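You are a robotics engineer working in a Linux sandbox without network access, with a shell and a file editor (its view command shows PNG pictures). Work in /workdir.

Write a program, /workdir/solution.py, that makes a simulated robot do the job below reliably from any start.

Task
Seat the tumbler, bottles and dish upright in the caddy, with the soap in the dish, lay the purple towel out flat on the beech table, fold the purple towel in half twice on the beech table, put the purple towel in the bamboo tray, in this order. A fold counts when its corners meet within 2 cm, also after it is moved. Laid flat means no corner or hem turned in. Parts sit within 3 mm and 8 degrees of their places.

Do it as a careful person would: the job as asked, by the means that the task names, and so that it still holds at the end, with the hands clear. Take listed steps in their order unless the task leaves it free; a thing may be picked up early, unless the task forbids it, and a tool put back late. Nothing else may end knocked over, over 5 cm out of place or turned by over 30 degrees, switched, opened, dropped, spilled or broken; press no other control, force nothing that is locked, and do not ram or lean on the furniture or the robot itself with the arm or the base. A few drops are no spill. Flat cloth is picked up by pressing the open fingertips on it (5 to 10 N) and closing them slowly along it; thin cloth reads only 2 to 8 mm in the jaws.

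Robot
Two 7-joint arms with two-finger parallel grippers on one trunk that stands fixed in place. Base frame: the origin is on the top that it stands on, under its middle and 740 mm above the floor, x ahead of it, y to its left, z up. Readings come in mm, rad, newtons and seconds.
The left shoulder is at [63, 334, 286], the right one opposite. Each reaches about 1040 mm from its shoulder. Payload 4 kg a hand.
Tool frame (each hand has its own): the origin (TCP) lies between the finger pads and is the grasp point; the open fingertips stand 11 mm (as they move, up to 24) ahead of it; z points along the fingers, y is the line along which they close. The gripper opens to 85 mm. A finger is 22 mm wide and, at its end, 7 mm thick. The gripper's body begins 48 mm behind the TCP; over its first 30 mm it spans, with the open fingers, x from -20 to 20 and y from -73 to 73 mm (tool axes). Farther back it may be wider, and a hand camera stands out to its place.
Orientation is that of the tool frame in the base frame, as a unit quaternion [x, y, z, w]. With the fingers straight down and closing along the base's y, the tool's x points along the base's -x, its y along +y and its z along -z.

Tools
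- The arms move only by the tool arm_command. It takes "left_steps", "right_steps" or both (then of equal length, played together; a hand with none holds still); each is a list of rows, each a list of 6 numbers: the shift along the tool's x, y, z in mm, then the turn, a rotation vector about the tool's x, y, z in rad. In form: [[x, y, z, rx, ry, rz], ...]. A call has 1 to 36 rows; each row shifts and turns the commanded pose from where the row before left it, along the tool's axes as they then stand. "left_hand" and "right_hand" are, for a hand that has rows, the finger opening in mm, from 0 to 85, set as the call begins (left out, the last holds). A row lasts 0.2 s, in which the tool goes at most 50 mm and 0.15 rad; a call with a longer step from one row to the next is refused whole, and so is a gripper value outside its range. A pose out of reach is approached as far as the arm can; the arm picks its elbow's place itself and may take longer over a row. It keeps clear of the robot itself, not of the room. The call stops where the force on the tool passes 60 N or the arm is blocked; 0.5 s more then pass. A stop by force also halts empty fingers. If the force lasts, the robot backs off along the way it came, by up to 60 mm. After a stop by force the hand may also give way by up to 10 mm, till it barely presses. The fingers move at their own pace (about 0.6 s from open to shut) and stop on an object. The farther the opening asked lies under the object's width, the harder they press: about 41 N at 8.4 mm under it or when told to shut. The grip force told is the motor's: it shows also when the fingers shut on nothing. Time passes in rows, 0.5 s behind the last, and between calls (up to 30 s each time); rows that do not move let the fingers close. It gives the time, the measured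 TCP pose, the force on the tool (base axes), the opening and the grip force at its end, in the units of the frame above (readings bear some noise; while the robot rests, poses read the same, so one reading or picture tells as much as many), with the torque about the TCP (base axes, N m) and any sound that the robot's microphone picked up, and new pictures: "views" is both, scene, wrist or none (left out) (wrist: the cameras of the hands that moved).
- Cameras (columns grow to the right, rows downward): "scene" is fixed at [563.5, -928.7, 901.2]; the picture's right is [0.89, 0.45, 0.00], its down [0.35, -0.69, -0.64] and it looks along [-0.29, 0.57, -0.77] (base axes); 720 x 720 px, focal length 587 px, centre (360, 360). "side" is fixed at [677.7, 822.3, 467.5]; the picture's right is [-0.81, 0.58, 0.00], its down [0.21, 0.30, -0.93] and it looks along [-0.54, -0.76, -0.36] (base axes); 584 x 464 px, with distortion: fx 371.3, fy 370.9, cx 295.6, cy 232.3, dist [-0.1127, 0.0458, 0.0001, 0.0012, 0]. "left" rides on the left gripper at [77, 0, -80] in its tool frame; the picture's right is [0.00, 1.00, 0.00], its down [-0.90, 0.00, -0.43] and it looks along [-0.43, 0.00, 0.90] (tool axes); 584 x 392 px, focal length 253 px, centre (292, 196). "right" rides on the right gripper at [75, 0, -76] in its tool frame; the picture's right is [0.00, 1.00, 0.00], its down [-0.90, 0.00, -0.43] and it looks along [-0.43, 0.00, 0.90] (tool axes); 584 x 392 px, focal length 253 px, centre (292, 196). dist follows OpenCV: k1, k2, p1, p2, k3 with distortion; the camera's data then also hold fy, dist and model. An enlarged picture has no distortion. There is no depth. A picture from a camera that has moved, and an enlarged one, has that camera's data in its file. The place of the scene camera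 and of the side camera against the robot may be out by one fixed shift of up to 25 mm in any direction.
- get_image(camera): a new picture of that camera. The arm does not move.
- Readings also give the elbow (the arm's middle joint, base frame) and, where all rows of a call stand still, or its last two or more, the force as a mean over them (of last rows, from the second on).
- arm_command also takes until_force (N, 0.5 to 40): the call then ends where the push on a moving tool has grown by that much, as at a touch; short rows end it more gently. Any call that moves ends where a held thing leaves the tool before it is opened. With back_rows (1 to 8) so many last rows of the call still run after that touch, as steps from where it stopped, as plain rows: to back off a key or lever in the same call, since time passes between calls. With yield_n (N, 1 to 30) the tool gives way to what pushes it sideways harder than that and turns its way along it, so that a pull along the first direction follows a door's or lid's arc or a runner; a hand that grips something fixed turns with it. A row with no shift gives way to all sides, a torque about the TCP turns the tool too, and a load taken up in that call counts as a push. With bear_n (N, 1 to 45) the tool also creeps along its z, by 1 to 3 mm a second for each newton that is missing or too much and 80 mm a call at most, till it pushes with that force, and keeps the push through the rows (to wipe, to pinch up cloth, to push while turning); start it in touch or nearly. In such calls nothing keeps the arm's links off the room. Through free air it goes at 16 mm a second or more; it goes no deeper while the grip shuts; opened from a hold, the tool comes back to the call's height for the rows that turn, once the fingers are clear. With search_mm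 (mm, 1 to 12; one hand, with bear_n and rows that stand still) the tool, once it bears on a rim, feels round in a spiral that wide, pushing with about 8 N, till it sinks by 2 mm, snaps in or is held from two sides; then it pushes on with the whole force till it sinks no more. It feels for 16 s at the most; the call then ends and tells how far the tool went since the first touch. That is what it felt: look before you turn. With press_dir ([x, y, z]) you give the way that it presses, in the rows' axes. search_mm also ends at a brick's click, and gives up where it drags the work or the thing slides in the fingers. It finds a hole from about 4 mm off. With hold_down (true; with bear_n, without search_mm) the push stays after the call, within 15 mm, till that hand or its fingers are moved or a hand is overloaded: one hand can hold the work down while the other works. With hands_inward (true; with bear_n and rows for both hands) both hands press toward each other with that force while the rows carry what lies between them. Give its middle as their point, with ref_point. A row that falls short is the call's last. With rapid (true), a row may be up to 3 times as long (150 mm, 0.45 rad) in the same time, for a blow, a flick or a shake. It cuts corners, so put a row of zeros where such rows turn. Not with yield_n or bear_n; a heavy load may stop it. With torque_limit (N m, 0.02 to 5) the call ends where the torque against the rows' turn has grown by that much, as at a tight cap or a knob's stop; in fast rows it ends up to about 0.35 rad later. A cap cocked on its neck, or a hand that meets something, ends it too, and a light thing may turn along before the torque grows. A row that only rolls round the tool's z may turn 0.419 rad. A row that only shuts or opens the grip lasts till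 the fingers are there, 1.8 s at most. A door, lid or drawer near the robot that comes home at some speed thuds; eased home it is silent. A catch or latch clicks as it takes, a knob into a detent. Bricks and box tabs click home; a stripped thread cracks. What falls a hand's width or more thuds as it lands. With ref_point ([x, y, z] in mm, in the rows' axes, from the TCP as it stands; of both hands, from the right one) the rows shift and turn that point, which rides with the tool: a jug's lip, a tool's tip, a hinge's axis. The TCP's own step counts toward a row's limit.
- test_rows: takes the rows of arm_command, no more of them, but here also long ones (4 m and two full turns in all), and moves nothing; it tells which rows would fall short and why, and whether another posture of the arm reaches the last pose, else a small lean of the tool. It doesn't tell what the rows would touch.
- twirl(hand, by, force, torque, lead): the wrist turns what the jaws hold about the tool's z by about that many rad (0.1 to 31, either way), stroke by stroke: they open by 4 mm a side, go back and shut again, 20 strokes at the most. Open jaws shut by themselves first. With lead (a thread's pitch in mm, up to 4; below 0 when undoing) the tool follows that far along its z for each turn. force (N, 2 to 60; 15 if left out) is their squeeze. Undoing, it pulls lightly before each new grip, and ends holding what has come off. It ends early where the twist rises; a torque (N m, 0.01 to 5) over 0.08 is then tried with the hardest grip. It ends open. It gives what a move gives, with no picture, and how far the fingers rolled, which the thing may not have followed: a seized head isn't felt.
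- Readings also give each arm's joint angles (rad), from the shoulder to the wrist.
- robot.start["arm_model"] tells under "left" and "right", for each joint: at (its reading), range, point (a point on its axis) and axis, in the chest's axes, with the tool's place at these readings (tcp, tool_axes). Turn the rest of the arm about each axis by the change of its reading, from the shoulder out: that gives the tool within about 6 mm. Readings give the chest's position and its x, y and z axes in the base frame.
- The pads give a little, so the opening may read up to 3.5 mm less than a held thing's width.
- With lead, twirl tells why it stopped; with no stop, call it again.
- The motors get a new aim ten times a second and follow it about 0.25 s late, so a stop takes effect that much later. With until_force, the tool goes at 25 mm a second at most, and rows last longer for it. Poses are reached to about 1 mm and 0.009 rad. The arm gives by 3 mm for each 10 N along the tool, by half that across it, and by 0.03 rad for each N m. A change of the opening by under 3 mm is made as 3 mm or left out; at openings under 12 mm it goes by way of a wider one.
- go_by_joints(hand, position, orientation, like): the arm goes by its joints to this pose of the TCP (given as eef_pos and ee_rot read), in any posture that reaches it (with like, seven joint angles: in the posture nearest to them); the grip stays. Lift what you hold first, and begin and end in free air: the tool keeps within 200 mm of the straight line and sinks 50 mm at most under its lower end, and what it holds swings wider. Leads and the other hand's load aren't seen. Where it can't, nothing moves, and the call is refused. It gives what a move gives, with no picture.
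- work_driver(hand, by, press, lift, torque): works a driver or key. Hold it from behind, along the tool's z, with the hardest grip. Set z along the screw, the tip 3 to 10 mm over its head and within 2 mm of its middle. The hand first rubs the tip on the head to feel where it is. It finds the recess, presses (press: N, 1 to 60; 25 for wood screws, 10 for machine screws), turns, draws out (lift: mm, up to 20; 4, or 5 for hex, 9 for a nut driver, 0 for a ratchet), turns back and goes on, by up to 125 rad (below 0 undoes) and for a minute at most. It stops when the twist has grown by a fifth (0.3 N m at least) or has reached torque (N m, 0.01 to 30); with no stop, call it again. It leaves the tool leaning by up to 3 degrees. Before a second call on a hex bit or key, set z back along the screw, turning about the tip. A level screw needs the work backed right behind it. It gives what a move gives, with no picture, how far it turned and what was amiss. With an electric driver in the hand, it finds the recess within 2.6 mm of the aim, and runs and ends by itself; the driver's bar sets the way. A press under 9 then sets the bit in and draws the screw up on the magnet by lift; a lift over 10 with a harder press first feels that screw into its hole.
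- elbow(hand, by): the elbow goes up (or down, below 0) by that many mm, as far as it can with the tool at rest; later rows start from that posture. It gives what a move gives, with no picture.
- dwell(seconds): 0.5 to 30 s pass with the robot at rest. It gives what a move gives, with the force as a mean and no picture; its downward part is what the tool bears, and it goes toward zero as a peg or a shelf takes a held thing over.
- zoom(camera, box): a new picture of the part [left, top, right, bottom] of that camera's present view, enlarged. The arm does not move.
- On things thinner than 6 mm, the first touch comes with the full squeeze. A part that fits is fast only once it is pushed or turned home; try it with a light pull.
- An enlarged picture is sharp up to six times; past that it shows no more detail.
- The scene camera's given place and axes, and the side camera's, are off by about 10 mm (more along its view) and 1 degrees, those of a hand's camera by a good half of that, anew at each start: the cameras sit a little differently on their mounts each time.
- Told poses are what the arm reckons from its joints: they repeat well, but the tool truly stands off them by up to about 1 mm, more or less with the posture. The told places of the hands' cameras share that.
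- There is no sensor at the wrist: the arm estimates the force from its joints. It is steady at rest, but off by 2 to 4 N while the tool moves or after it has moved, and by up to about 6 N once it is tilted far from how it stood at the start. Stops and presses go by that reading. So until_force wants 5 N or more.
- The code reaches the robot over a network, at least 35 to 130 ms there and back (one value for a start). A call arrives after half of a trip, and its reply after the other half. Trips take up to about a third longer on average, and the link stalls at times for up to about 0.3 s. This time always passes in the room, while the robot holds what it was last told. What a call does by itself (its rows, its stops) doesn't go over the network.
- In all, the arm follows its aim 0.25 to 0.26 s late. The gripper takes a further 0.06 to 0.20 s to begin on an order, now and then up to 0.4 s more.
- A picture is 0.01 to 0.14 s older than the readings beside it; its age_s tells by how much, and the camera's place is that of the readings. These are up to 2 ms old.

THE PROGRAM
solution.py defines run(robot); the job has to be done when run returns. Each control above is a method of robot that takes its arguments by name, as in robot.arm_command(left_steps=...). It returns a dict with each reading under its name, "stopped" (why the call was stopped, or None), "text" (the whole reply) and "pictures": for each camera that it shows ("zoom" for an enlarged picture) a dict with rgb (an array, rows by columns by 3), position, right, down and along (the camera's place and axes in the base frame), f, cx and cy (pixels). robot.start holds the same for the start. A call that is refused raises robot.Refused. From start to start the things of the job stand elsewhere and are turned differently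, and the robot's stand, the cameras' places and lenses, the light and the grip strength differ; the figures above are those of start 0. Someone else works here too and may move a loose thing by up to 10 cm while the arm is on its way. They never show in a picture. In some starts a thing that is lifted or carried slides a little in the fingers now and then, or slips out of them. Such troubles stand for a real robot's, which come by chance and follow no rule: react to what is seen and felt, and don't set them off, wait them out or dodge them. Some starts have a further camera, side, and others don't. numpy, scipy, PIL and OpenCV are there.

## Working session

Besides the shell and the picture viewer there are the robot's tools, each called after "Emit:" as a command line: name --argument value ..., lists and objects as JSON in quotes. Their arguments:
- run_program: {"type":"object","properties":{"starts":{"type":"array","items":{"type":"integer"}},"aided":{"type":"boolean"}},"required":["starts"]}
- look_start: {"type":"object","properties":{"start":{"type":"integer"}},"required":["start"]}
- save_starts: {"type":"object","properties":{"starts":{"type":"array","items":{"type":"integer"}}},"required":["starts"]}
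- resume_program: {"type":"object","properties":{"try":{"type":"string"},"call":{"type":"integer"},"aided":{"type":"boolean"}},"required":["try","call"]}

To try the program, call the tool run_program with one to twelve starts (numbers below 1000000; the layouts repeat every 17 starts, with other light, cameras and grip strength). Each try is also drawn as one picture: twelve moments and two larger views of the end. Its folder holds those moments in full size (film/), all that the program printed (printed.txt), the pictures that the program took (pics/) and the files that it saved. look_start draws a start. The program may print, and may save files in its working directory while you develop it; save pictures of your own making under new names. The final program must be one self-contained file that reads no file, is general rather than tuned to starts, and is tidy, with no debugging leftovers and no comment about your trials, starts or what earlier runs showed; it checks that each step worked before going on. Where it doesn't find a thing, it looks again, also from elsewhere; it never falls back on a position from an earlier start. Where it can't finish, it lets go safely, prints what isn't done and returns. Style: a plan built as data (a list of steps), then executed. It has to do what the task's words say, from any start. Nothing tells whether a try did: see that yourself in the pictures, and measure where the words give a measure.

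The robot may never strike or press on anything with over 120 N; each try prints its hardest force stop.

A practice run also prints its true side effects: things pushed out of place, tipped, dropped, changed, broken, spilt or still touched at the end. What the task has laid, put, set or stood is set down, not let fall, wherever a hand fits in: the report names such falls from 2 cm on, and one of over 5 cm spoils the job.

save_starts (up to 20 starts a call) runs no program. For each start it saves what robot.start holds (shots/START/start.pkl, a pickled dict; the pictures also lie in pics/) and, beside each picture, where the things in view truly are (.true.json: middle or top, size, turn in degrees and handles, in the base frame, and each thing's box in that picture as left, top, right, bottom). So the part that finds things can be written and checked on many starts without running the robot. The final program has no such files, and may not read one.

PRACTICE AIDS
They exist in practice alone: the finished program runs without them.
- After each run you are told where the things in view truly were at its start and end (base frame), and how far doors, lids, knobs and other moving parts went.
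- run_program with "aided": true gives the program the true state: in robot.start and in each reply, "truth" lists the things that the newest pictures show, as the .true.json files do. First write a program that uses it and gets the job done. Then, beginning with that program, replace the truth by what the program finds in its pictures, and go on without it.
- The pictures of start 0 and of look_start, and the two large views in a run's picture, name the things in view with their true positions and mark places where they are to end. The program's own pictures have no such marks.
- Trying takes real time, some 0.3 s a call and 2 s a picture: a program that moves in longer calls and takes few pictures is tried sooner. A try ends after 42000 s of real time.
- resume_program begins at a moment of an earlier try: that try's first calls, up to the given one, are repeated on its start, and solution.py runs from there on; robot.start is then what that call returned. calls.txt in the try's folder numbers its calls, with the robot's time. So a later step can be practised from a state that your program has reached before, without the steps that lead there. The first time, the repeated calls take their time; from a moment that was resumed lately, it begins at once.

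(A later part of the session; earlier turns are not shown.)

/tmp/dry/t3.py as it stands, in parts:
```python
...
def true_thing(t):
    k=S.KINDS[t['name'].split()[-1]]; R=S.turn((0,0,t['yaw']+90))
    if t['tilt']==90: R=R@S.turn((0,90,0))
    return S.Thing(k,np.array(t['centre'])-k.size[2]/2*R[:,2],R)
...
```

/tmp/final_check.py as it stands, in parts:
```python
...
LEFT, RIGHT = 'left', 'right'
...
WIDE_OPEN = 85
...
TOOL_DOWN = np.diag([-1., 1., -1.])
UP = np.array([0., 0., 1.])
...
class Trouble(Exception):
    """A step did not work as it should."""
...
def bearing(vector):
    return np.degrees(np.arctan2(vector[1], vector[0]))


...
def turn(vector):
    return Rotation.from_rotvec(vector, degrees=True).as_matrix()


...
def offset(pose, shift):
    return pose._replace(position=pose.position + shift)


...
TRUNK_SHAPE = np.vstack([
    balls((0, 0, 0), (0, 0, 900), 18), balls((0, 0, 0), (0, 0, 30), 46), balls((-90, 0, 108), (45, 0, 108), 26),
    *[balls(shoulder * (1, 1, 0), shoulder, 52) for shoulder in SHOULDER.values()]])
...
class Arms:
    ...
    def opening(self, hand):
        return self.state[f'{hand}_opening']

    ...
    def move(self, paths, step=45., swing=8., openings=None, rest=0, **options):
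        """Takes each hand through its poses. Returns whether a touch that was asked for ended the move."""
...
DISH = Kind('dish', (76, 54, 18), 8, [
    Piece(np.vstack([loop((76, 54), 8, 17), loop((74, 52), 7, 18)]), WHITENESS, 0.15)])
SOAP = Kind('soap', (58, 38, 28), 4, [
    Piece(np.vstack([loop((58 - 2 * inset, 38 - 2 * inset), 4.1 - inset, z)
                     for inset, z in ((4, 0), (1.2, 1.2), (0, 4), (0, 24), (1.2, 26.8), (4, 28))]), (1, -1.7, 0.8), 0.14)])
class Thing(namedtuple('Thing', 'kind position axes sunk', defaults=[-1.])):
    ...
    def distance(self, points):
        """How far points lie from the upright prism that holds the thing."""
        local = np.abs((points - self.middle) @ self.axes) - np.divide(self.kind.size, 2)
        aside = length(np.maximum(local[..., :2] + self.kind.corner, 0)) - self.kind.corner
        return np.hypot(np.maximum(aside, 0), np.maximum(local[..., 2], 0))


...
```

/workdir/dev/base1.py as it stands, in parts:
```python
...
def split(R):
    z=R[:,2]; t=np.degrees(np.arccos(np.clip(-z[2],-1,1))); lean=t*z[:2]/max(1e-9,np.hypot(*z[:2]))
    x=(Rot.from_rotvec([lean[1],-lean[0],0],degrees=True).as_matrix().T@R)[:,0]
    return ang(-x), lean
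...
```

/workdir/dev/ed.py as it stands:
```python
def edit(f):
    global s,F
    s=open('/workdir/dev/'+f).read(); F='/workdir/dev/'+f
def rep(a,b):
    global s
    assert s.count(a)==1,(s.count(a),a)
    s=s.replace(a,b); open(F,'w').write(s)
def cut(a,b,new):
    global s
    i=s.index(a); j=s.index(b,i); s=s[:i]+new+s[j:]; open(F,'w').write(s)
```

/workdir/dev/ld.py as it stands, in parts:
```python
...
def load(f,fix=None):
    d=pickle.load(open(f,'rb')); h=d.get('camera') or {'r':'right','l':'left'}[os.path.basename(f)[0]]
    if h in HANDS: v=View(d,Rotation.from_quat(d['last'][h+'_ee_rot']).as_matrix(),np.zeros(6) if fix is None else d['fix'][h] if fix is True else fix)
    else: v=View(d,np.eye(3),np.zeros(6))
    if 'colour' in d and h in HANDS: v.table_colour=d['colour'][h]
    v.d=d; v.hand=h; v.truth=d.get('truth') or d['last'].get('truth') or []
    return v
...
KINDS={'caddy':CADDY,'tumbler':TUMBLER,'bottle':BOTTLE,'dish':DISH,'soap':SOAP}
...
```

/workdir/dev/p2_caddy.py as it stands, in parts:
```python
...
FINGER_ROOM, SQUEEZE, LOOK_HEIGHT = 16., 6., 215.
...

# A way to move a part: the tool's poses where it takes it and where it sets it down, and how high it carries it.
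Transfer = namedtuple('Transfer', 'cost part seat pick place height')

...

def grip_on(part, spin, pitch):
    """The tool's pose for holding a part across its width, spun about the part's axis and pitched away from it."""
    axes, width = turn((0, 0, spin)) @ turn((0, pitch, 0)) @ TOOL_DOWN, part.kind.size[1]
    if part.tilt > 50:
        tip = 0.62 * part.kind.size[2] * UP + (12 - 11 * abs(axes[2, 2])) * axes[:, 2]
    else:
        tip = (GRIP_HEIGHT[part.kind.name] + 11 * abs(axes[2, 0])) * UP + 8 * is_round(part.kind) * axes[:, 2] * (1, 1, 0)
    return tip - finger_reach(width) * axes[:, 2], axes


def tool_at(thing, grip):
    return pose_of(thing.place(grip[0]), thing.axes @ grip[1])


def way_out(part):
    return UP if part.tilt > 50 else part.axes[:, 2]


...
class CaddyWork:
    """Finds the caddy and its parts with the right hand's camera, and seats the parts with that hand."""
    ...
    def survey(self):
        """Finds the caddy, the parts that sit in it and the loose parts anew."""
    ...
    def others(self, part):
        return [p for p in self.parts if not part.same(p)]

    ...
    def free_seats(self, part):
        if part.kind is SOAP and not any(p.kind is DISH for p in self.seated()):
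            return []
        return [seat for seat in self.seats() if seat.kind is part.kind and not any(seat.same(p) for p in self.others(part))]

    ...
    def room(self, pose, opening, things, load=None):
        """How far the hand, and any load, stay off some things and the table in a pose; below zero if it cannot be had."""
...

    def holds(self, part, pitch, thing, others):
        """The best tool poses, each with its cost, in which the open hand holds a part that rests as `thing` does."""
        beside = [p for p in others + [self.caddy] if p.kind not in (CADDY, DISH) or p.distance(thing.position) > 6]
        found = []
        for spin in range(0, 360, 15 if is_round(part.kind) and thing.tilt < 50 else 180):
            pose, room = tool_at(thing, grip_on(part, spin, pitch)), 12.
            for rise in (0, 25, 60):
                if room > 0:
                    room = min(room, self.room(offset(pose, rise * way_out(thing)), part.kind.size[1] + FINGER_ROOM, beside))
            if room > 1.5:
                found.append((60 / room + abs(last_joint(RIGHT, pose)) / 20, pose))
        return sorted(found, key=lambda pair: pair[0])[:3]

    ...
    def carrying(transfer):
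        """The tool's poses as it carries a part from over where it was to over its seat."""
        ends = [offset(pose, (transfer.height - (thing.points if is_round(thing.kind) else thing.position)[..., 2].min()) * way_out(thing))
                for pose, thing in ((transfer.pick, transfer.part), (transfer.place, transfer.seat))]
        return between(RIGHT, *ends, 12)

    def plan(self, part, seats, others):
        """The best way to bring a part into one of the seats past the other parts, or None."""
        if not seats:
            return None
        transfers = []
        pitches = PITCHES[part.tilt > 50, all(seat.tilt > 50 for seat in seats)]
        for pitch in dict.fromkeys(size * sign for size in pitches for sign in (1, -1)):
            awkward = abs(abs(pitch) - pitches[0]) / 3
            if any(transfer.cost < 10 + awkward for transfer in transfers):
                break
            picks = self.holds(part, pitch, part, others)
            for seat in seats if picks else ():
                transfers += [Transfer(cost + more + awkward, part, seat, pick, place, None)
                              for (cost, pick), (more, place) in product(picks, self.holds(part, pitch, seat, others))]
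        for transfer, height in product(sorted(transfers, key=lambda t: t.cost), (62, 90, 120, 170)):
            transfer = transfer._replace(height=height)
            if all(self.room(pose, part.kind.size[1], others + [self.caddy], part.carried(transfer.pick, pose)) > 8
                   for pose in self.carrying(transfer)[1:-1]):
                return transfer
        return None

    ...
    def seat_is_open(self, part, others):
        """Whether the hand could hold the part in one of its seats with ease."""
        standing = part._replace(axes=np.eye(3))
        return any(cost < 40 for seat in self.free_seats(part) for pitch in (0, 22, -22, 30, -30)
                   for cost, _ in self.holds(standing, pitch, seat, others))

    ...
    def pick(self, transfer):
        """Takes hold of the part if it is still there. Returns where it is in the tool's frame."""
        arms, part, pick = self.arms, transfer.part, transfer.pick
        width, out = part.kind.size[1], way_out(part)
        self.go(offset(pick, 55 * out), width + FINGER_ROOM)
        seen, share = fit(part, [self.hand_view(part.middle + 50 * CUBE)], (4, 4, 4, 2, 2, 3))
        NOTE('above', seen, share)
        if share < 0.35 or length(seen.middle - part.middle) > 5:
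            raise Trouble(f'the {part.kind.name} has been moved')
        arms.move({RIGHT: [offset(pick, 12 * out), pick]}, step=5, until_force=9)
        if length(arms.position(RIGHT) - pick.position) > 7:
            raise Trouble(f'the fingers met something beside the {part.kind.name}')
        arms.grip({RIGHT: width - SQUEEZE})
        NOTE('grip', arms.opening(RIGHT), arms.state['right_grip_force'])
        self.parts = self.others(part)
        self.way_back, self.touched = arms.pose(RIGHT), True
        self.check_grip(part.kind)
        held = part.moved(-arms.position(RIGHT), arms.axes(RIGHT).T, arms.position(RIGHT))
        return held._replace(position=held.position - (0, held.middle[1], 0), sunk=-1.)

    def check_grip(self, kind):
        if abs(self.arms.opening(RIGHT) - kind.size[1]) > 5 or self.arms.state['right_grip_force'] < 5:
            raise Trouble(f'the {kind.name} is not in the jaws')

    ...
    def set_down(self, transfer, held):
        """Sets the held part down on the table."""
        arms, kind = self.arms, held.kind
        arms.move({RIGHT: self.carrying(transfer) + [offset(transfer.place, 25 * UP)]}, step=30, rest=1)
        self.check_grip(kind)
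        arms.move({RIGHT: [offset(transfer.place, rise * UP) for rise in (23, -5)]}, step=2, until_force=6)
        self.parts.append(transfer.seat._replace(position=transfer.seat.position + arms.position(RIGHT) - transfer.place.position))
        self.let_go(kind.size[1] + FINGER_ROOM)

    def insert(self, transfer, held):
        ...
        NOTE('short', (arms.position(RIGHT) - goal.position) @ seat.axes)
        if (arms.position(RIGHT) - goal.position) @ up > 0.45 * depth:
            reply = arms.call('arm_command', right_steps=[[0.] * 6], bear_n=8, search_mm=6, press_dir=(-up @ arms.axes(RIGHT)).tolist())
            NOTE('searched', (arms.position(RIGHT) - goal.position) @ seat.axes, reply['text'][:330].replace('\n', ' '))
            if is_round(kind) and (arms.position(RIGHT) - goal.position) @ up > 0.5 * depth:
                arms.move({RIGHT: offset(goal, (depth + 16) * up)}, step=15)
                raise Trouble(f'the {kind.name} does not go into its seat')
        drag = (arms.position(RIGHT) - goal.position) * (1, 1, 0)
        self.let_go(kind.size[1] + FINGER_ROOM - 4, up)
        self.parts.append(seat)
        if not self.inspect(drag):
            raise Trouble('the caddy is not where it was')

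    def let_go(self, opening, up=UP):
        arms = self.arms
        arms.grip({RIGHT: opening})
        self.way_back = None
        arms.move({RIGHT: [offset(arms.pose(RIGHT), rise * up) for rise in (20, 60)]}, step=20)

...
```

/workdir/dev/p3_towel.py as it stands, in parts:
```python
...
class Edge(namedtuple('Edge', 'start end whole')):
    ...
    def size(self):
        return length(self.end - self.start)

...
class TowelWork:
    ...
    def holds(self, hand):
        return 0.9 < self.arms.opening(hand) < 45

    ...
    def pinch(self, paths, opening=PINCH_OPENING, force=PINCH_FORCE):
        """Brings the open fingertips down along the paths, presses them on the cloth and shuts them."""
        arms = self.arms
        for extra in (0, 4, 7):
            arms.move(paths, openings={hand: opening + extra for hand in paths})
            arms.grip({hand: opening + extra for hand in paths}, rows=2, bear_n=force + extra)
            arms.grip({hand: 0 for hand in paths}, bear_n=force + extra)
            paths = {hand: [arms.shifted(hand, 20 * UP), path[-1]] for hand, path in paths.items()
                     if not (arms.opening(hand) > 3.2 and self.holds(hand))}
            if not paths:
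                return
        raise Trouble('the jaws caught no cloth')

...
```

```bash
cd /workdir; cat dev/p4_plan.py dev/x22.py dev/dbg.py; cat /tmp/soap18.py; sed -n 1,75p dev/p2a_see.py
```

```text
# ---------------------------------------------------------------- the plan

# A step of the job. `is_done` checks its result, and `recover` frees the hands after trouble. A step that
# `builds_on` the one before needs that one's result to hold when it is tried again.
Step = namedtuple('Step', 'name act is_done recover tries builds_on', defaults=[False])
SETBACKS = (Trouble, ArithmeticError, LookupError, ValueError, cv2.error)     # the others come of useless pictures
CALIBRATION_SPOTS = {RIGHT: np.array([350., -480., 380.]), LEFT: np.array([380., 60., 380.])}


def make_plan(arms):
    caddy, towel = CaddyWork(arms), TowelWork(arms)
    return [
        Step('calibrate the hand cameras', partial(arms.calibrate, CALIBRATION_SPOTS), arms.is_calibrated, arms.lift_clear, 3),
        Step('find the caddy and its parts', caddy.measure_up, caddy.is_measured, arms.lift_clear, 3),
        *[Step(f'seat part {count} of 6 in the caddy', caddy.seat_next, partial(caddy.has_seated, count), caddy.recover, 6)
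          for count in range(1, 7)],
        Step('find the tray', lambda: towel.mark_out(caddy.caddy), towel.has_lane, arms.lift_clear, 3),
        Step('lay the towel out flat', towel.spread, towel.is_flat, towel.put_down, 30),
        Step('fold the towel in half', towel.fold_lengthwise, towel.is_halved, towel.put_down, 8, builds_on=True),
        Step('fold the towel in half again', towel.fold_across, towel.is_quartered, towel.put_down, 8, builds_on=True),
        Step('put the towel in the tray', towel.put_in, towel.is_in_tray, towel.put_down, 6, builds_on=True),
        Step('free the view of the caddy', towel.park_both, towel.is_parked, arms.lift_clear, 3),
        Step('see that the parts still sit in the caddy', caddy.look_over, partial(caddy.has_seated, 6), caddy.recover, 4),
        Step('take the hands clear', towel.park_both, towel.is_parked, arms.lift_clear, 3)]


def holds(step):
    try:
        return step.is_done()
    except SETBACKS as trouble:
        print(f'Check of "{step.name}": {trouble}')
        return False


def execute(plan):
    """Carries out the steps, each till its check holds. Returns those that could not be done."""
    index, tries = 0, Counter()
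    while index < len(plan) and tries[index] < plan[index].tries:
        step = plan[index]
        tries[index] += 1
        try:
            step.act()
        except SETBACKS as trouble:
            print(f'Step "{step.name}": {trouble}')
            NOTE('TROUBLE', trouble)
            with suppress(*SETBACKS):
                step.recover()
        if holds(step):
            index += 1
            continue
        while plan[index].builds_on and not holds(plan[index - 1]):
            index -= 1
    return plan[index:]


def run(robot):
    arms = Arms(robot)
    undone = execute(make_plan(arms))
    if undone:
        arms.lift_clear()
        print('Not done: ' + '; '.join(step.name for step in undone) + '.')
    else:
        print('The job is done.')

ARMS = []
KINDS = {'caddy': CADDY, 'tumbler': TUMBLER, 'bottle': BOTTLE, 'dish': DISH, 'soap': SOAP}
def show(a):
    if isinstance(a, Thing):
        T = [t for t in ARMS[0].state.get('truth') or [] if t['name'].split()[-1] == a.kind.name and 'centre' in t] if ARMS else []
        s = f"{a.kind.name[:4]}{a.middle.round().astype(int).tolist()}t{a.tilt:.1f}".replace(' ', '')
        if T:
            t = min(T, key=lambda t: length(t['centre'] - a.middle)); e = a.middle - t['centre']
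            s += f"/{t['tilt']} e({e[0]:.1f},{e[1]:.1f},{e[2]:.1f})"
            if a.kind.size[0] != a.kind.size[1]: s += f"y{wrap(2 * (bearing(a.axes[:, 1]) - t['yaw'])) / 2:.1f}"
        return s
    if isinstance(a, Transfer): return f"{a.part.kind.name} c{a.cost:.0f} to {a.seat.middle.round()} t{a.seat.tilt:.0f} lean {length(a.pick.lean):.0f}/{length(a.place.lean):.0f} yaw {a.pick.yaw:.0f}/{a.place.yaw:.0f} h{a.height}"
    return str(a.round(1)) if isinstance(a, np.ndarray) else f'{a:.2f}' if isinstance(a, float) else str(a)
def NOTE(*a):
    log('   #', *[show(x) for x in a])
    if a[0] == 'TROUBLE':
        if not isinstance(a[1], Trouble): log(traceback.format_exc())
        scene(ARMS[0])
def scene(arms): arms.call('get_image', camera='scene')
def side(arms):
    try: arms.call('get_image', camera='side')
    except Trouble: pass
def LOOK(arms): side(arms)
_carry = TowelWork.carry
def carry(self, paths, **k):
    _carry(self, paths, **k)
    if 'put_in' in callers(): side(self.arms)
TowelWork.carry = carry
_tt = TowelWork.take_tip
def take_tip(self, hand):
    d = _tt(self, hand); log('TIP', hand, round(d)); return d
TowelWork.take_tip = take_tip
def named(name):
    f = getattr(TowelWork, name)
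    def g(self, *a, **k):
        if callers()[-1] == 'spread': print(name, end=' ')
        return f(self, *a, **k)
    setattr(TowelWork, name, g)
for n in ('open_up', 'drape', 'draw_back'): named(n)
def gaps(arms):
    if not own(arms): return [0, 0, 0]
    c = np.array(own(arms)[0], float); d = lambda i, j: int(round(length(c[i, :2] - c[j, :2])))
    return [d(0, 1), d(2, 3), max(d(0, 2), d(0, 3), d(1, 2), d(1, 3))]
def setup(robot):
    arms = Arms(robot); ARMS[:] = [arms]; w = TowelWork(arms); cd = truth(arms, 'caddy')[0]
    return arms, w, Thing(CADDY, np.r_[cd['centre'][:2], 6.], turn((0, 0, cd['yaw'] + 90)))
def closeup(w): w.corners_meet(1, 22)
class Enough(BaseException): pass
ORDER = {}
LIMIT, PASS = [560], [30]
def checked(name, tag):
    f = getattr(TowelWork, name)
    def g(self):
        ok = f(self); t = gaps(self.arms); worst = max(t[:2]) if tag == 'FOLD1' else max(t)
        if tag == 'RECT': log(tag, ok, self.outline().rectangle(), int(self.outline().area), own(self.arms)); return ok
        log(tag, ok, own(self.arms), t); print(tag, ok, t, end='; ')
        if tag != 'FOLD1' and worst < 40: closeup(self)
        return ok or 0 < worst < PASS[0] and (tag != 'FOLD1' or t[2] > 250)
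    setattr(TowelWork, name, g)
for n, tag in (('is_flat', 'RECT'), ('is_halved', 'FOLD1'), ('is_quartered', 'FOLD2'), ('is_in_tray', 'TRAY')): checked(n, tag)
_open = TowelWork.open_up
def open_up(self, outline):
    if self.arms.state['time'] > LIMIT[0]: raise Enough
    return _open(self, outline)
TowelWork.open_up = open_up
_plan = make_plan
def make_plan(arms):
    ARMS[:] = [arms]
    def wrapped(step):
        def act():
            if arms.state['time'] > LIMIT[0] + 330: raise Enough
            SHOW_TOWEL[0] = 'towel' in step.name; log('STEP', step.name, round(arms.state['time']))
            if step.name == 'find the tray': print('caddy done at', round(arms.state['time']))
            step.act()
        return step._replace(act=act)
    return [wrapped(s) for s in _plan(arms)]
_run = run
def run(robot):
    try: _run(robot); print('t', round(ARMS[0].state['time']))
    except Enough: print('out of time')
    except Exception as t: log('FAIL', traceback.format_exc()); print('failed', str(t)[:80])

# ======== development overlay
import sys, time, pickle, traceback
np.set_printoptions(precision=1, suppress=True, linewidth=200)
LOG = open('log.txt', 'w'); T0 = time.time(); COUNT = [0]
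def log(*a): print(*a, file=LOG, flush=True)
def truth(arms, name): return [t for t in arms.state.get('truth') or [] if name in t['name']]
def own(arms):
    t = [t for t in truth(arms, 'towel') if 'own_corners' in t]
    return (np.array(t[0]['own_corners']).astype(int).tolist(), t[0]['lies_open']) if t else ''
def callers():
    f = sys._getframe(2); out = []
    while f and f.f_code.co_name != 'run':
        if f.f_code.co_name not in ('move', 'call', 'grip', 'view', 'carry', '<dictcomp>', '<listcomp>', '<lambda>'): out.append(f.f_code.co_name)
        f = f.f_back
    return out[::-1]
_call = Arms.call
def call(self, name, **k):
    r = _call(self, name, **k); COUNT[0] += 1; who = callers(); self.tag = f"{COUNT[0]:03d}_" + '_'.join(who[-2:])
    if name in ('get_image', 'zoom'):
        p = list(r['pictures'].values())[0]
        pickle.dump(dict(p, camera=k['camera'], fix={h: l.fix for h, l in self.lenses.items()}, colour=self.table_colour, truth=r.get('truth'), last={k: v for k, v in self.state.items() if k not in ('pictures', 'arm_model')}), open(self.tag + '.pkl', 'wb'))
        cv2.imwrite(self.tag + '.png', p['rgb'][:, :, ::-1]); log(self.tag, 'PIC', k['camera'])
    else:
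        hs = [h for h in HANDS if h + '_steps' in k or k.get('hand') == h]
        log(self.tag, f"t{r['time']:.0f}", *[f"{h[0].upper()}{self.position(h).round().astype(int).tolist()}w{self.opening(h):.1f}F{length(self.force(h)):.0f}" for h in hs],
            str(own(self)).replace(' ', '') if SHOW_TOWEL[0] else '', ('STOP ' + r['stopped'][:90]) if r.get('stopped') else '', r.get('sound') or '')
    return r
Arms.call = call
SHOW_TOWEL = [True]
def box(c, s, yaw): return np.array(c[:2]) + np.array([[i * s[0] / 2, j * s[1] / 2] for i in (-1, 1) for j in (-1, 1)]) @ turn([0, 0, yaw])[:2, :2].T
def true_lane(arms):
    c, r = truth(arms, 'caddy')[0], truth(arms, 'tray')[0]
    return box(c['centre'], c['size'], c['yaw'])[:, 1].max(), box(r['top'], (200, 300), r['yaw'])[:, 1].min(), r
exec(open('/workdir/dev/ld.py').read())
class A: obstacles=TRUNK_SHAPE
fs=sorted(glob.glob('/workdir/runs/022_start18/*survey.pkl')); v=load(fs[-1],True)
print([(t['name'],t.get('centre'),t.get('yaw'),t.get('tilt')) for t in v.truth if t['name'].split()[-1] in KINDS])
th=[true_thing(t) for t in v.truth if t['name'].split()[-1] in KINDS]
c=CaddyWork(A()); c.caddy=th[0]
print(c.caddy.place((*DISH_SEAT,0)))
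c.parts=[p._replace(sunk=15.) if c.caddy.distance(p.position)<3 else p for p in th[1:]]
print([(p.kind.name,p.seated) for p in c.parts])
soap=[p for p in c.parts if p.kind is SOAP][0]; seat=c.free_seats(soap)[0]
for name,others in (('all',c.others(soap)),('dish only',[p for p in c.parts if p.kind is DISH])):
  print(name)
  for pitch in (0,12,-12,22,-22,30,-30,38,-38):
    print(pitch,[(round(k),round(p.yaw)) for k,p in c.holds(soap,pitch,soap,others)],[(round(k),round(p.yaw)) for k,p in c.holds(soap,pitch,seat,others)], end=' | ')
    for spin in (0,180):
        pose=tool_at(seat,grip_on(soap,spin,pitch))
        print(round(pose.yaw),pose.lean.round(),[round(reach_margin(RIGHT,pose.position+r*UP,pose.axes)) for r in (0,25,60)],[round(c.room(offset(pose,r*UP),54,[p for p in others if p.kind is not DISH])) for r in (0,25,60)],round(last_joint(RIGHT,pose)),end='; ')
    print()

# ---------------------------------------------------------------- seeing the caddy and its parts

def loop(size, corner, height, at=(0., 0.)):
    """Points round a level rectangle with rounded corners."""
    ways = direction(np.arange(3.75, 360, 7.5)).T
    return lifted(np.sign(ways) * (np.divide(size, 2) - corner) + corner * ways + at, height)


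def ring(diameter, height, at=(0., 0.)):
    return loop((diameter, diameter), diameter / 2, height, at)


# A convex piece of a thing. Its tint weighs the logarithms of red, green and blue against the table's and is at
# least `least` on the piece. A piece with a `ridge` is a bright rim that wide, and not a filled shape.
Piece = namedtuple('Piece', 'points tint least ridge', defaults=[0.])
# A kind of thing, with the origin in the middle of its foot.
Kind = namedtuple('Kind', 'name size corner pieces')

WHITENESS, BRIGHTNESS = (-0.25, 0, 1), (0.5, 0.5, 0)
SMALL_RINGS, BIG_RING, DISH_SEAT = [(-25.6, 16.), (10.4, -16.), (46.4, 16.)], (105.2, 0.), (-94.2, 0.)
PLATE, DISH_FLOOR = 12., 5.

CADDY = Kind('caddy', (290, 74, 32), 2, [
    Piece(ring(59.8, 30, BIG_RING), BRIGHTNESS, -0.7, 3.),
    *[Piece(ring(35.5, 32, at), BRIGHTNESS, -0.7, 3.) for at in SMALL_RINGS],
    Piece(loop((81.8, 59.9), 0.5, 22, DISH_SEAT), BRIGHTNESS, -0.7, 3.5)])
TRAY = Kind('tray', (300, 200, 35), 2, [Piece(loop((294, 194), 3, 35), BRIGHTNESS, -0.7, 5.)])
TUMBLER = Kind('tumbler', (54, 54, 88), 27, [
    Piece(np.vstack([ring(51, 0), ring(54, 2), ring(54, 86.5)]), (-1, 0.6, 0.4), 0.2),
    Piece(ring(48, 87), (0, -0.6, -0.4), 0.3)])
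BOTTLE = Kind('bottle', (30, 30, 82), 15, [
    Piece(np.vstack([ring(26, 0), ring(30, 2), ring(30, 61), ring(23, 66)]), (1.2, -0.5, -0.6), 0.25),
    Piece(np.vstack([ring(20, 66), ring(20, 82)]), WHITENESS, 0.05)])
DISH = Kind('dish', (76, 54, 18), 8, [
    Piece(np.vstack([loop((76, 54), 8, 17), loop((74, 52), 7, 18)]), WHITENESS, 0.15)])
SOAP = Kind('soap', (58, 38, 28), 4, [
    Piece(np.vstack([loop((58 - 2 * inset, 38 - 2 * inset), 4.1 - inset, z)
                     for inset, z in ((4, 0), (1.2, 1.2), (0, 4), (0, 24), (1.2, 26.8), (4, 28))]), (1, -1.7, 0.8), 0.14)])


class Thing(namedtuple('Thing', 'kind position axes sunk', defaults=[-1.])):
    """A thing of some kind where it is; up to the height `sunk` it is hidden in a seat."""

    def place(self, points):
        return self.position + np.asarray(points, float) @ self.axes.T

    @property
    def seated(self):
        return self.sunk > 0

    @property
    def points(self):
        return self.place(np.vstack([piece.points for piece in self.kind.pieces]))

    @property
    def showing(self):
        points = np.vstack([piece.points for piece in self.kind.pieces])
        return self.place(np.maximum(points, (-np.inf, -np.inf, self.sunk)))

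    @property
    def middle(self):
        return self.place((0, 0, self.kind.size[2] / 2))

    @property
    def tilt(self):
        return np.degrees(np.arccos(np.clip(self.axes[2, 2], -1, 1)))

    def moved(self, shift, rotation, pivot):
        return self._replace(position=pivot + shift + rotation @ (self.position - pivot), axes=rotation @ self.axes)

    def carried(self, before, after):
        """Where the thing is once what carries it, a tool's pose or another thing, has gone from one place to another."""
        return self.moved(after.position - before.position, after.axes @ before.axes.T, before.position)
```

```bash
cd /workdir; cp dev/p2_caddy.py dev/old/p2_x22.py; cp dev/p3_towel.py dev/old/p3_x22.py; cat dev/ed.py dev/mk.py; cat > /tmp/e1.py <<'EOF'
exec(open('/workdir/dev/ed.py').read())
edit('p2_caddy.py')
rep('''# A way to move a part: the tool's poses where it takes it and where it sets it down, and how high it carries it.
Transfer = namedtuple('Transfer', 'cost part seat pick place height')''',
'''# A way to move a part: the width it is held across, the tool's poses where it takes it and where it sets it down,
# and how high it carries it.
Transfer = namedtuple('Transfer', 'cost part seat width pick place height')''')
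rep('''def grip_on(part, spin, pitch):
    """The tool's pose for holding a part across its width, spun about the part's axis and pitched away from it."""
    axes, width = turn((0, 0, spin)) @ turn((0, pitch, 0)) @ TOOL_DOWN, part.kind.size[1]
''', '''def grip_widths(part, seats):
    """The widths that a part can be held across; the walls of the dish's seat leave only its long sides free."""
    hemmed_in = part.tilt > 50 or part.kind is DISH and any(thing.seated for thing in [part, *seats])
    return sorted(set(part.kind.size[hemmed_in:2]))


def grip_on(part, width, spin, pitch):
    """The tool's pose for holding a part across a width, spun about the part's axis and pitched away from it."""
    axes = turn((0, 0, spin + 90 * (width > part.kind.size[1]))) @ turn((0, pitch, 0)) @ TOOL_DOWN
''')
rep('''    def holds(self, part, pitch, thing, others):''', '''    def holds(self, part, width, pitch, thing, others):''')
rep('''tool_at(thing, grip_on(part, spin, pitch)), 12.''', '''tool_at(thing, grip_on(part, width, spin, pitch)), 12.''')
rep('''way_out(thing)), part.kind.size[1] + FINGER_ROOM, beside))''', '''way_out(thing)), min(width + FINGER_ROOM, WIDE_OPEN), beside))''')
cut('''        for pitch in dict.fromkeys(size * sign''', '''        for transfer, height in product(''', '''        for width, pitch in product(grip_widths(part, seats), dict.fromkeys(size * sign for size in pitches for sign in (1, -1))):
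            awkward = abs(abs(pitch) - pitches[0]) / 3 + (width - part.kind.size[1]) / 2
            if any(transfer.cost < 10 + awkward for transfer in transfers):
                continue
            picks = self.holds(part, width, pitch, part, others)
            for seat in seats if picks else ():
                transfers += [Transfer(cost + more + awkward, part, seat, width, pick, place, None)
                              for (cost, pick), (more, place) in product(picks, self.holds(part, width, pitch, seat, others))]
''')
rep('''self.room(pose, part.kind.size[1], others + [self.caddy]''', '''self.room(pose, transfer.width, others + [self.caddy]''')
rep('''self.holds(standing, pitch, seat, others))''', '''self.holds(standing, part.kind.size[1], pitch, seat, others))''')
rep('''        width, out = part.kind.size[1], way_out(part)''', '''        width, out = transfer.width, way_out(part)''')
rep('''        self.check_grip(part.kind)''', '''        self.check_grip(transfer)''')
rep('''    def check_grip(self, kind):
        if abs(self.arms.opening(RIGHT) - kind.size[1]) > 5 or self.arms.state['right_grip_force'] < 5:
            raise Trouble(f'the {kind.name} is not in the jaws')''', '''    def check_grip(self, transfer):
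        if abs(self.arms.opening(RIGHT) - transfer.width) > 5 or self.arms.state['right_grip_force'] < 5:
            raise Trouble(f'the {transfer.part.kind.name} is not in the jaws')''')
rep('''        arms, kind = self.arms, held.kind
        arms.move({RIGHT: self.carrying(transfer) + [offset(transfer.place, 25 * UP)]}, step=30, rest=1)
        self.check_grip(kind)''', '''        arms = self.arms
        arms.move({RIGHT: self.carrying(transfer) + [offset(transfer.place, 25 * UP)]}, step=30, rest=1)
        self.check_grip(transfer)''')
rep('''        self.let_go(kind.size[1] + FINGER_ROOM)''', '''        self.let_go(transfer.width + FINGER_ROOM)''')
rep('''        self.check_grip(kind)''', '''        self.check_grip(transfer)''')
rep('''self.let_go(kind.size[1] + FINGER_ROOM - 4, up)''', '''self.let_go(transfer.width + FINGER_ROOM - 4, up)''')
EOF
python3 /tmp/e1.py; grep -n "size\[1\]" dev/p2_caddy.py; cat dev/ld.py
```

```text
def edit(f):
    global s,F
    s=open('/workdir/dev/'+f).read(); F='/workdir/dev/'+f
def rep(a,b):
    global s
    assert s.count(a)==1,(s.count(a),a)
    s=s.replace(a,b); open(F,'w').write(s)
def cut(a,b,new):
    global s
    i=s.index(a); j=s.index(b,i); s=s[:i]+new+s[j:]; open(F,'w').write(s)
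# python3 dev/mk.py xNN start... : builds solution.py, with ORDER = variant index by caddy position
import sys,json,glob
src=''.join(open('/workdir/dev/'+f+'.py').read() for f in ('p1_core','p2a_see','p2_caddy','p3_towel','p4_plan','dbg',sys.argv[1]))
O={}
for i,k in enumerate(sys.argv[2:]):
    c=[t for t in json.load(open(glob.glob(f'/workdir/shots/{int(k)%17}/pics/*scene.true.json')[0]))['things'] if 'caddy' in t['name']][0]
    O[tuple(int(x) for x in c['centre'][:2])]=i
open('/workdir/solution.py','w').write(src.replace('ORDER = {}','ORDER = '+repr(O)))
27:    return kind.size[0] == kind.size[1]
38:    axes = turn((0, 0, spin + 90 * (width > part.kind.size[1]))) @ turn((0, pitch, 0)) @ TOOL_DOWN
274:                yield Thing(part.kind, spot + size[1] / 2 * UP - size[2] / 2 * axes[:, 2], axes)
317:            awkward = abs(abs(pitch) - pitches[0]) / 3 + (width - part.kind.size[1]) / 2
351:                   for cost, _ in self.holds(standing, part.kind.size[1], pitch, seat, others))
# loads the library parts and saved pictures for offline work
import pickle,glob,sys,os,numpy as np,cv2
exec(''.join(open('/workdir/dev/'+f).read() for f in ('p1_core.py','p2a_see.py','p2_caddy.py','p3_towel.py','p4_plan.py') if os.path.exists('/workdir/dev/'+f)))
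np.set_printoptions(precision=1,suppress=True,linewidth=200)
def load(f,fix=None):
    d=pickle.load(open(f,'rb')); h=d.get('camera') or {'r':'right','l':'left'}[os.path.basename(f)[0]]
    if h in HANDS: v=View(d,Rotation.from_quat(d['last'][h+'_ee_rot']).as_matrix(),np.zeros(6) if fix is None else d['fix'][h] if fix is True else fix)
    else: v=View(d,np.eye(3),np.zeros(6))
    if 'colour' in d and h in HANDS: v.table_colour=d['colour'][h]
    v.d=d; v.hand=h; v.truth=d.get('truth') or d['last'].get('truth') or []
    return v
def towel(v): return next((np.array(t['own_corners']) for t in v.truth if 'own_corners' in t),None)

KINDS={'caddy':CADDY,'tumbler':TUMBLER,'bottle':BOTTLE,'dish':DISH,'soap':SOAP}
def err(p,truth):
    T=[t for t in truth if t['name'].split()[-1]==p.kind.name]
    if not T: return 'no truth'
    t=min(T,key=lambda t:length(t['centre']-p.middle)); e=p.middle-t['centre']
    s=f"{p.kind.name[:4]} e({e[0]:.1f},{e[1]:.1f},{e[2]:.1f}) tilt {p.tilt:.1f}/{t['tilt']}"
    if p.kind.size[0]!=p.kind.size[1]: s+=f" yaw {wrap(2*(bearing(p.axes[:,1])-t['yaw']))/2:.1f}"
    return s
def draw(v,things):
    im=v.rgb.copy()
    for p in things:
        for pc in p.kind.pieces:
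            pts,n,found,ok=find_edges(v,p,pc,2)
            for q,o in zip(v.pixel(p.place(pts)),ok): cv2.circle(im,tuple(np.int32(q*16)),12,(0,255,0) if o else (255,0,0),-1,16,4)
    return im
def true_thing(t):
    k=KINDS[t['name'].split()[-1]]; R=turn((0,0,t['yaw']+90))
    if t['tilt']==90: R=turn((0,0,t['yaw']+90))@turn((0,90,0))
    return Thing(k,np.array(t['centre'])-k.size[2]/2*R[:,2],R)
```

```bash
cd /workdir; cat > /tmp/e2.py <<'EOF'
exec(open('/workdir/dev/ed.py').read())
edit('p2_caddy.py')
rep('''    hemmed_in = part.tilt > 50 or part.kind is DISH and any(thing.seated for thing in [part, *seats])
    return sorted(set(part.kind.size[hemmed_in:2]))
''','''    long, short, _ = part.kind.size
    walled = part.kind is DISH and any(thing.seated for thing in [part, *seats])
    return [short] if long == short or part.tilt > 50 or walled else [short, long]
''')
EOF
python3 /tmp/e2.py; cat > /tmp/soap18b.py <<'EOF'
exec(open('/workdir/dev/ld.py').read())
import time
class A: obstacles=TRUNK_SHAPE
fs=sorted(glob.glob('/workdir/runs/022_start18/*survey.pkl')); v=load(fs[-1],True)
th=[true_thing(t) for t in v.truth if t['name'].split()[-1] in KINDS]
c=CaddyWork(A()); c.caddy=th[0]
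c.parts=[p._replace(sunk=15.) if c.caddy.distance(p.position)<3 else p for p in th[1:]]
soap=[p for p in c.parts if p.kind is SOAP][0]
t0=time.time(); t=c.plan(soap,c.free_seats(soap),c.others(soap)); print(time.time()-t0)
print(t.cost,t.width,t.pick,t.place,t.height, bearing(soap.axes[:,0]), bearing(t.pick.axes[:,1]), bearing(t.seat.axes[:,0]), bearing(t.place.axes[:,1]))
EOF
python3 /tmp/soap18b.py; cat /tmp/dry/t3.py; cat /tmp/dry/t1.py | head -60
```

```text
0.08646225929260254
33.783841994493784 58 Pose(position=array([ 378. , -502.8,   41.9]), yaw=np.float64(89.99999999999999), lean=array([ 0., 38.])) Pose(position=array([ 179.7, -391.6,   58.9]), yaw=np.float64(78.99999999999999), lean=array([ 7.3, 37.3])) 120 180.0 180.0 169.0 169.0
import warnings; warnings.simplefilter("ignore")
import sys; sys.path[:0]=['/workdir','/workdir/dev']
import fake,solution as S,numpy as np,pickle,builtins
S.pickle=type('P',(),{'dump':staticmethod(lambda *a:0)}); S.cv2.imwrite=lambda *a:0; S.open=lambda *a:builtins.open('/dev/null','wb')
def true_thing(t):
    k=S.KINDS[t['name'].split()[-1]]; R=S.turn((0,0,t['yaw']+90))
    if t['tilt']==90: R=R@S.turn((0,90,0))
    return S.Thing(k,np.array(t['centre'])-k.size[2]/2*R[:,2],R)
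S.align=lambda v,m:np.zeros(6); S.Arms.is_calibrated=lambda s:True
def fit(thing,views,doubt=None,*a,**k):
    if doubt is S.SEAT_DOUBT: return thing,.9*any(thing.same(p) for p in CW[0].parts)
    return thing,.9
S.fit=fit; S.corner_spread=lambda *a:5; S.scene=S.side=lambda a:None; S.LIMIT[0]=1e9
CW=[]; ci=S.CaddyWork.__init__
def init(s,a): ci(s,a); CW[:]=[s]
S.CaddyWork.__init__=init
class R(fake.Robot):
    def zoom(s,camera,box): r=s.get_image(camera); r['pictures']={'zoom':r['pictures'][camera]}; return r
    def arm_command(s,**k):
        r=super().arm_command(**k)
        if not S.SHOW_TOWEL[0]:
            r['right_grip_force']=s.st['right_grip_force']=20
            if 'right_hand' in k and len(k['right_steps'])==1: r['right_opening']=s.st['right_opening']=k['right_hand']+4
        return r
    size=(1,1)
W=S.TowelWork
def after(name,f):
    g=getattr(W,name)
    def h(w,*a): g(w,*a); f(w)
    setattr(W,name,h)
def put(size,mid,turn=0): r.size,r.mid,r.turn=size,mid,turn
after('mark_out',lambda w:put((380,300),(380,w.flat_y)))
after('spread',lambda w:put((497,297),(312,w.flat_y)))
after('fold_lengthwise',lambda w:put((250,297),(420,w.fold_y)))
after('fold_across',lambda w:put((250,150),(420,w.fold_y-50)))
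after('put_in',lambda w:put((250,150),w.tray.position[:2],S.bearing(w.tray.axes[:,0])))
for k in map(int,sys.argv[1:]):
    r=R(k); th=[true_thing(t) for t in r.start['truth'] if t['name'].split()[-1] in S.KINDS]; t=[x for x in r.start['truth'] if x['name']=='towel tray'][0]
    S.find_parts=lambda *v:th[1:]; S.find_rims=lambda kind,*k:(th[0],.9) if kind is S.CADDY else (S.Thing(S.TRAY,np.r_[t['top'][:2],0],S.turn((0,0,t['yaw']+90))),1)
    print('==',k); S.COUNT[0]=0; S.run(r); print(S.COUNT[0],'calls')
import warnings; warnings.simplefilter("ignore")
import sys; sys.path[:0]=['/workdir','/workdir/dev']
import fake, solution as S, numpy as np, traceback, builtins
S.pickle=type('P',(),{'dump':staticmethod(lambda *a:0)}); S.cv2.imwrite=lambda *a:0; S.open=lambda *a:builtins.open('/dev/null','wb')
fake.Robot.zoom=lambda s,camera,box: dict(s.st,pictures={'zoom':s.get_image(camera)['pictures'][camera]})
for k in map(int,sys.argv[1:]):
    r=fake.Robot(k); arms,w,cd=S.setup(r); t=[x for x in r.start['truth'] if x['name']=='towel tray'][0]
    S.find_rims=lambda *a:(S.Thing(S.TRAY,np.r_[t['top'][:2],0],S.turn((0,0,t['yaw']+90))),1)
    S.corner_spread=lambda *a:5; S.LIMIT[0]=1e9; S.align=lambda v,m:np.zeros(6); S.scene=S.side=lambda a:None; S.print=lambda *a,**k:0
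    def T(name,f):
        try: return f()
        except S.Trouble as t: print('  TROUBLE',name,t,[ (x.name,x.lineno) for x in traceback.extract_tb(t.__traceback__)][2:-1]); w.put_down()
    T('cal',lambda:arms.calibrate(S.CALIBRATION_SPOTS)); T('mark',lambda:w.mark_out(cd)); low,high=w.low,w.high
    print('== start',k,round(low),round(high),round(w.flat_y),round(w.fold_y))
    def put(size,mid,turn=0): r.size,r.mid,r.turn=size,mid,turn; w.expect(*mid)
    put((300,200),(302,(low+high)/2-50))
    ob=w.lay_by_ear
    def lbe():
        h=arms.position('right')[:2]; r.size=(500,300); r.turn=35; r.mid=h+(-5,-10)+250*S.direction(35)+150*S.direction(125)
        ob(); r.turn=0
    w.lay_by_ear=lbe
    T('open',w.spread)
    put((494,300),(312,w.flat_y)); T('forward',w.spread)
    put((490,300),(380,w.flat_y)); T('drag',w.spread)
    put((497,297),(312,w.flat_y)); assert w.is_flat(); T('fold1',w.fold_lengthwise); put((250,297),(420,w.fold_y)); T('close',lambda:S.closeup(w))
    put((250,297),(420,w.fold_y)); assert w.is_halved(); T('fold2',w.fold_across)
    for a in (0,12,-12):
        put((250,150),(420,w.fold_y-50),a); assert w.is_quartered(); T('close',lambda:S.closeup(w)); T(f'put{a}',w.put_in)
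    put((250,150),t['top'][:2],t['yaw']-90); assert w.is_in_tray(); T('close',lambda:S.closeup(w))
    T('out',lambda:w.hang_from(w.outline())); T('down',w.put_down); T('park',w.park_both); assert w.is_parked()
```

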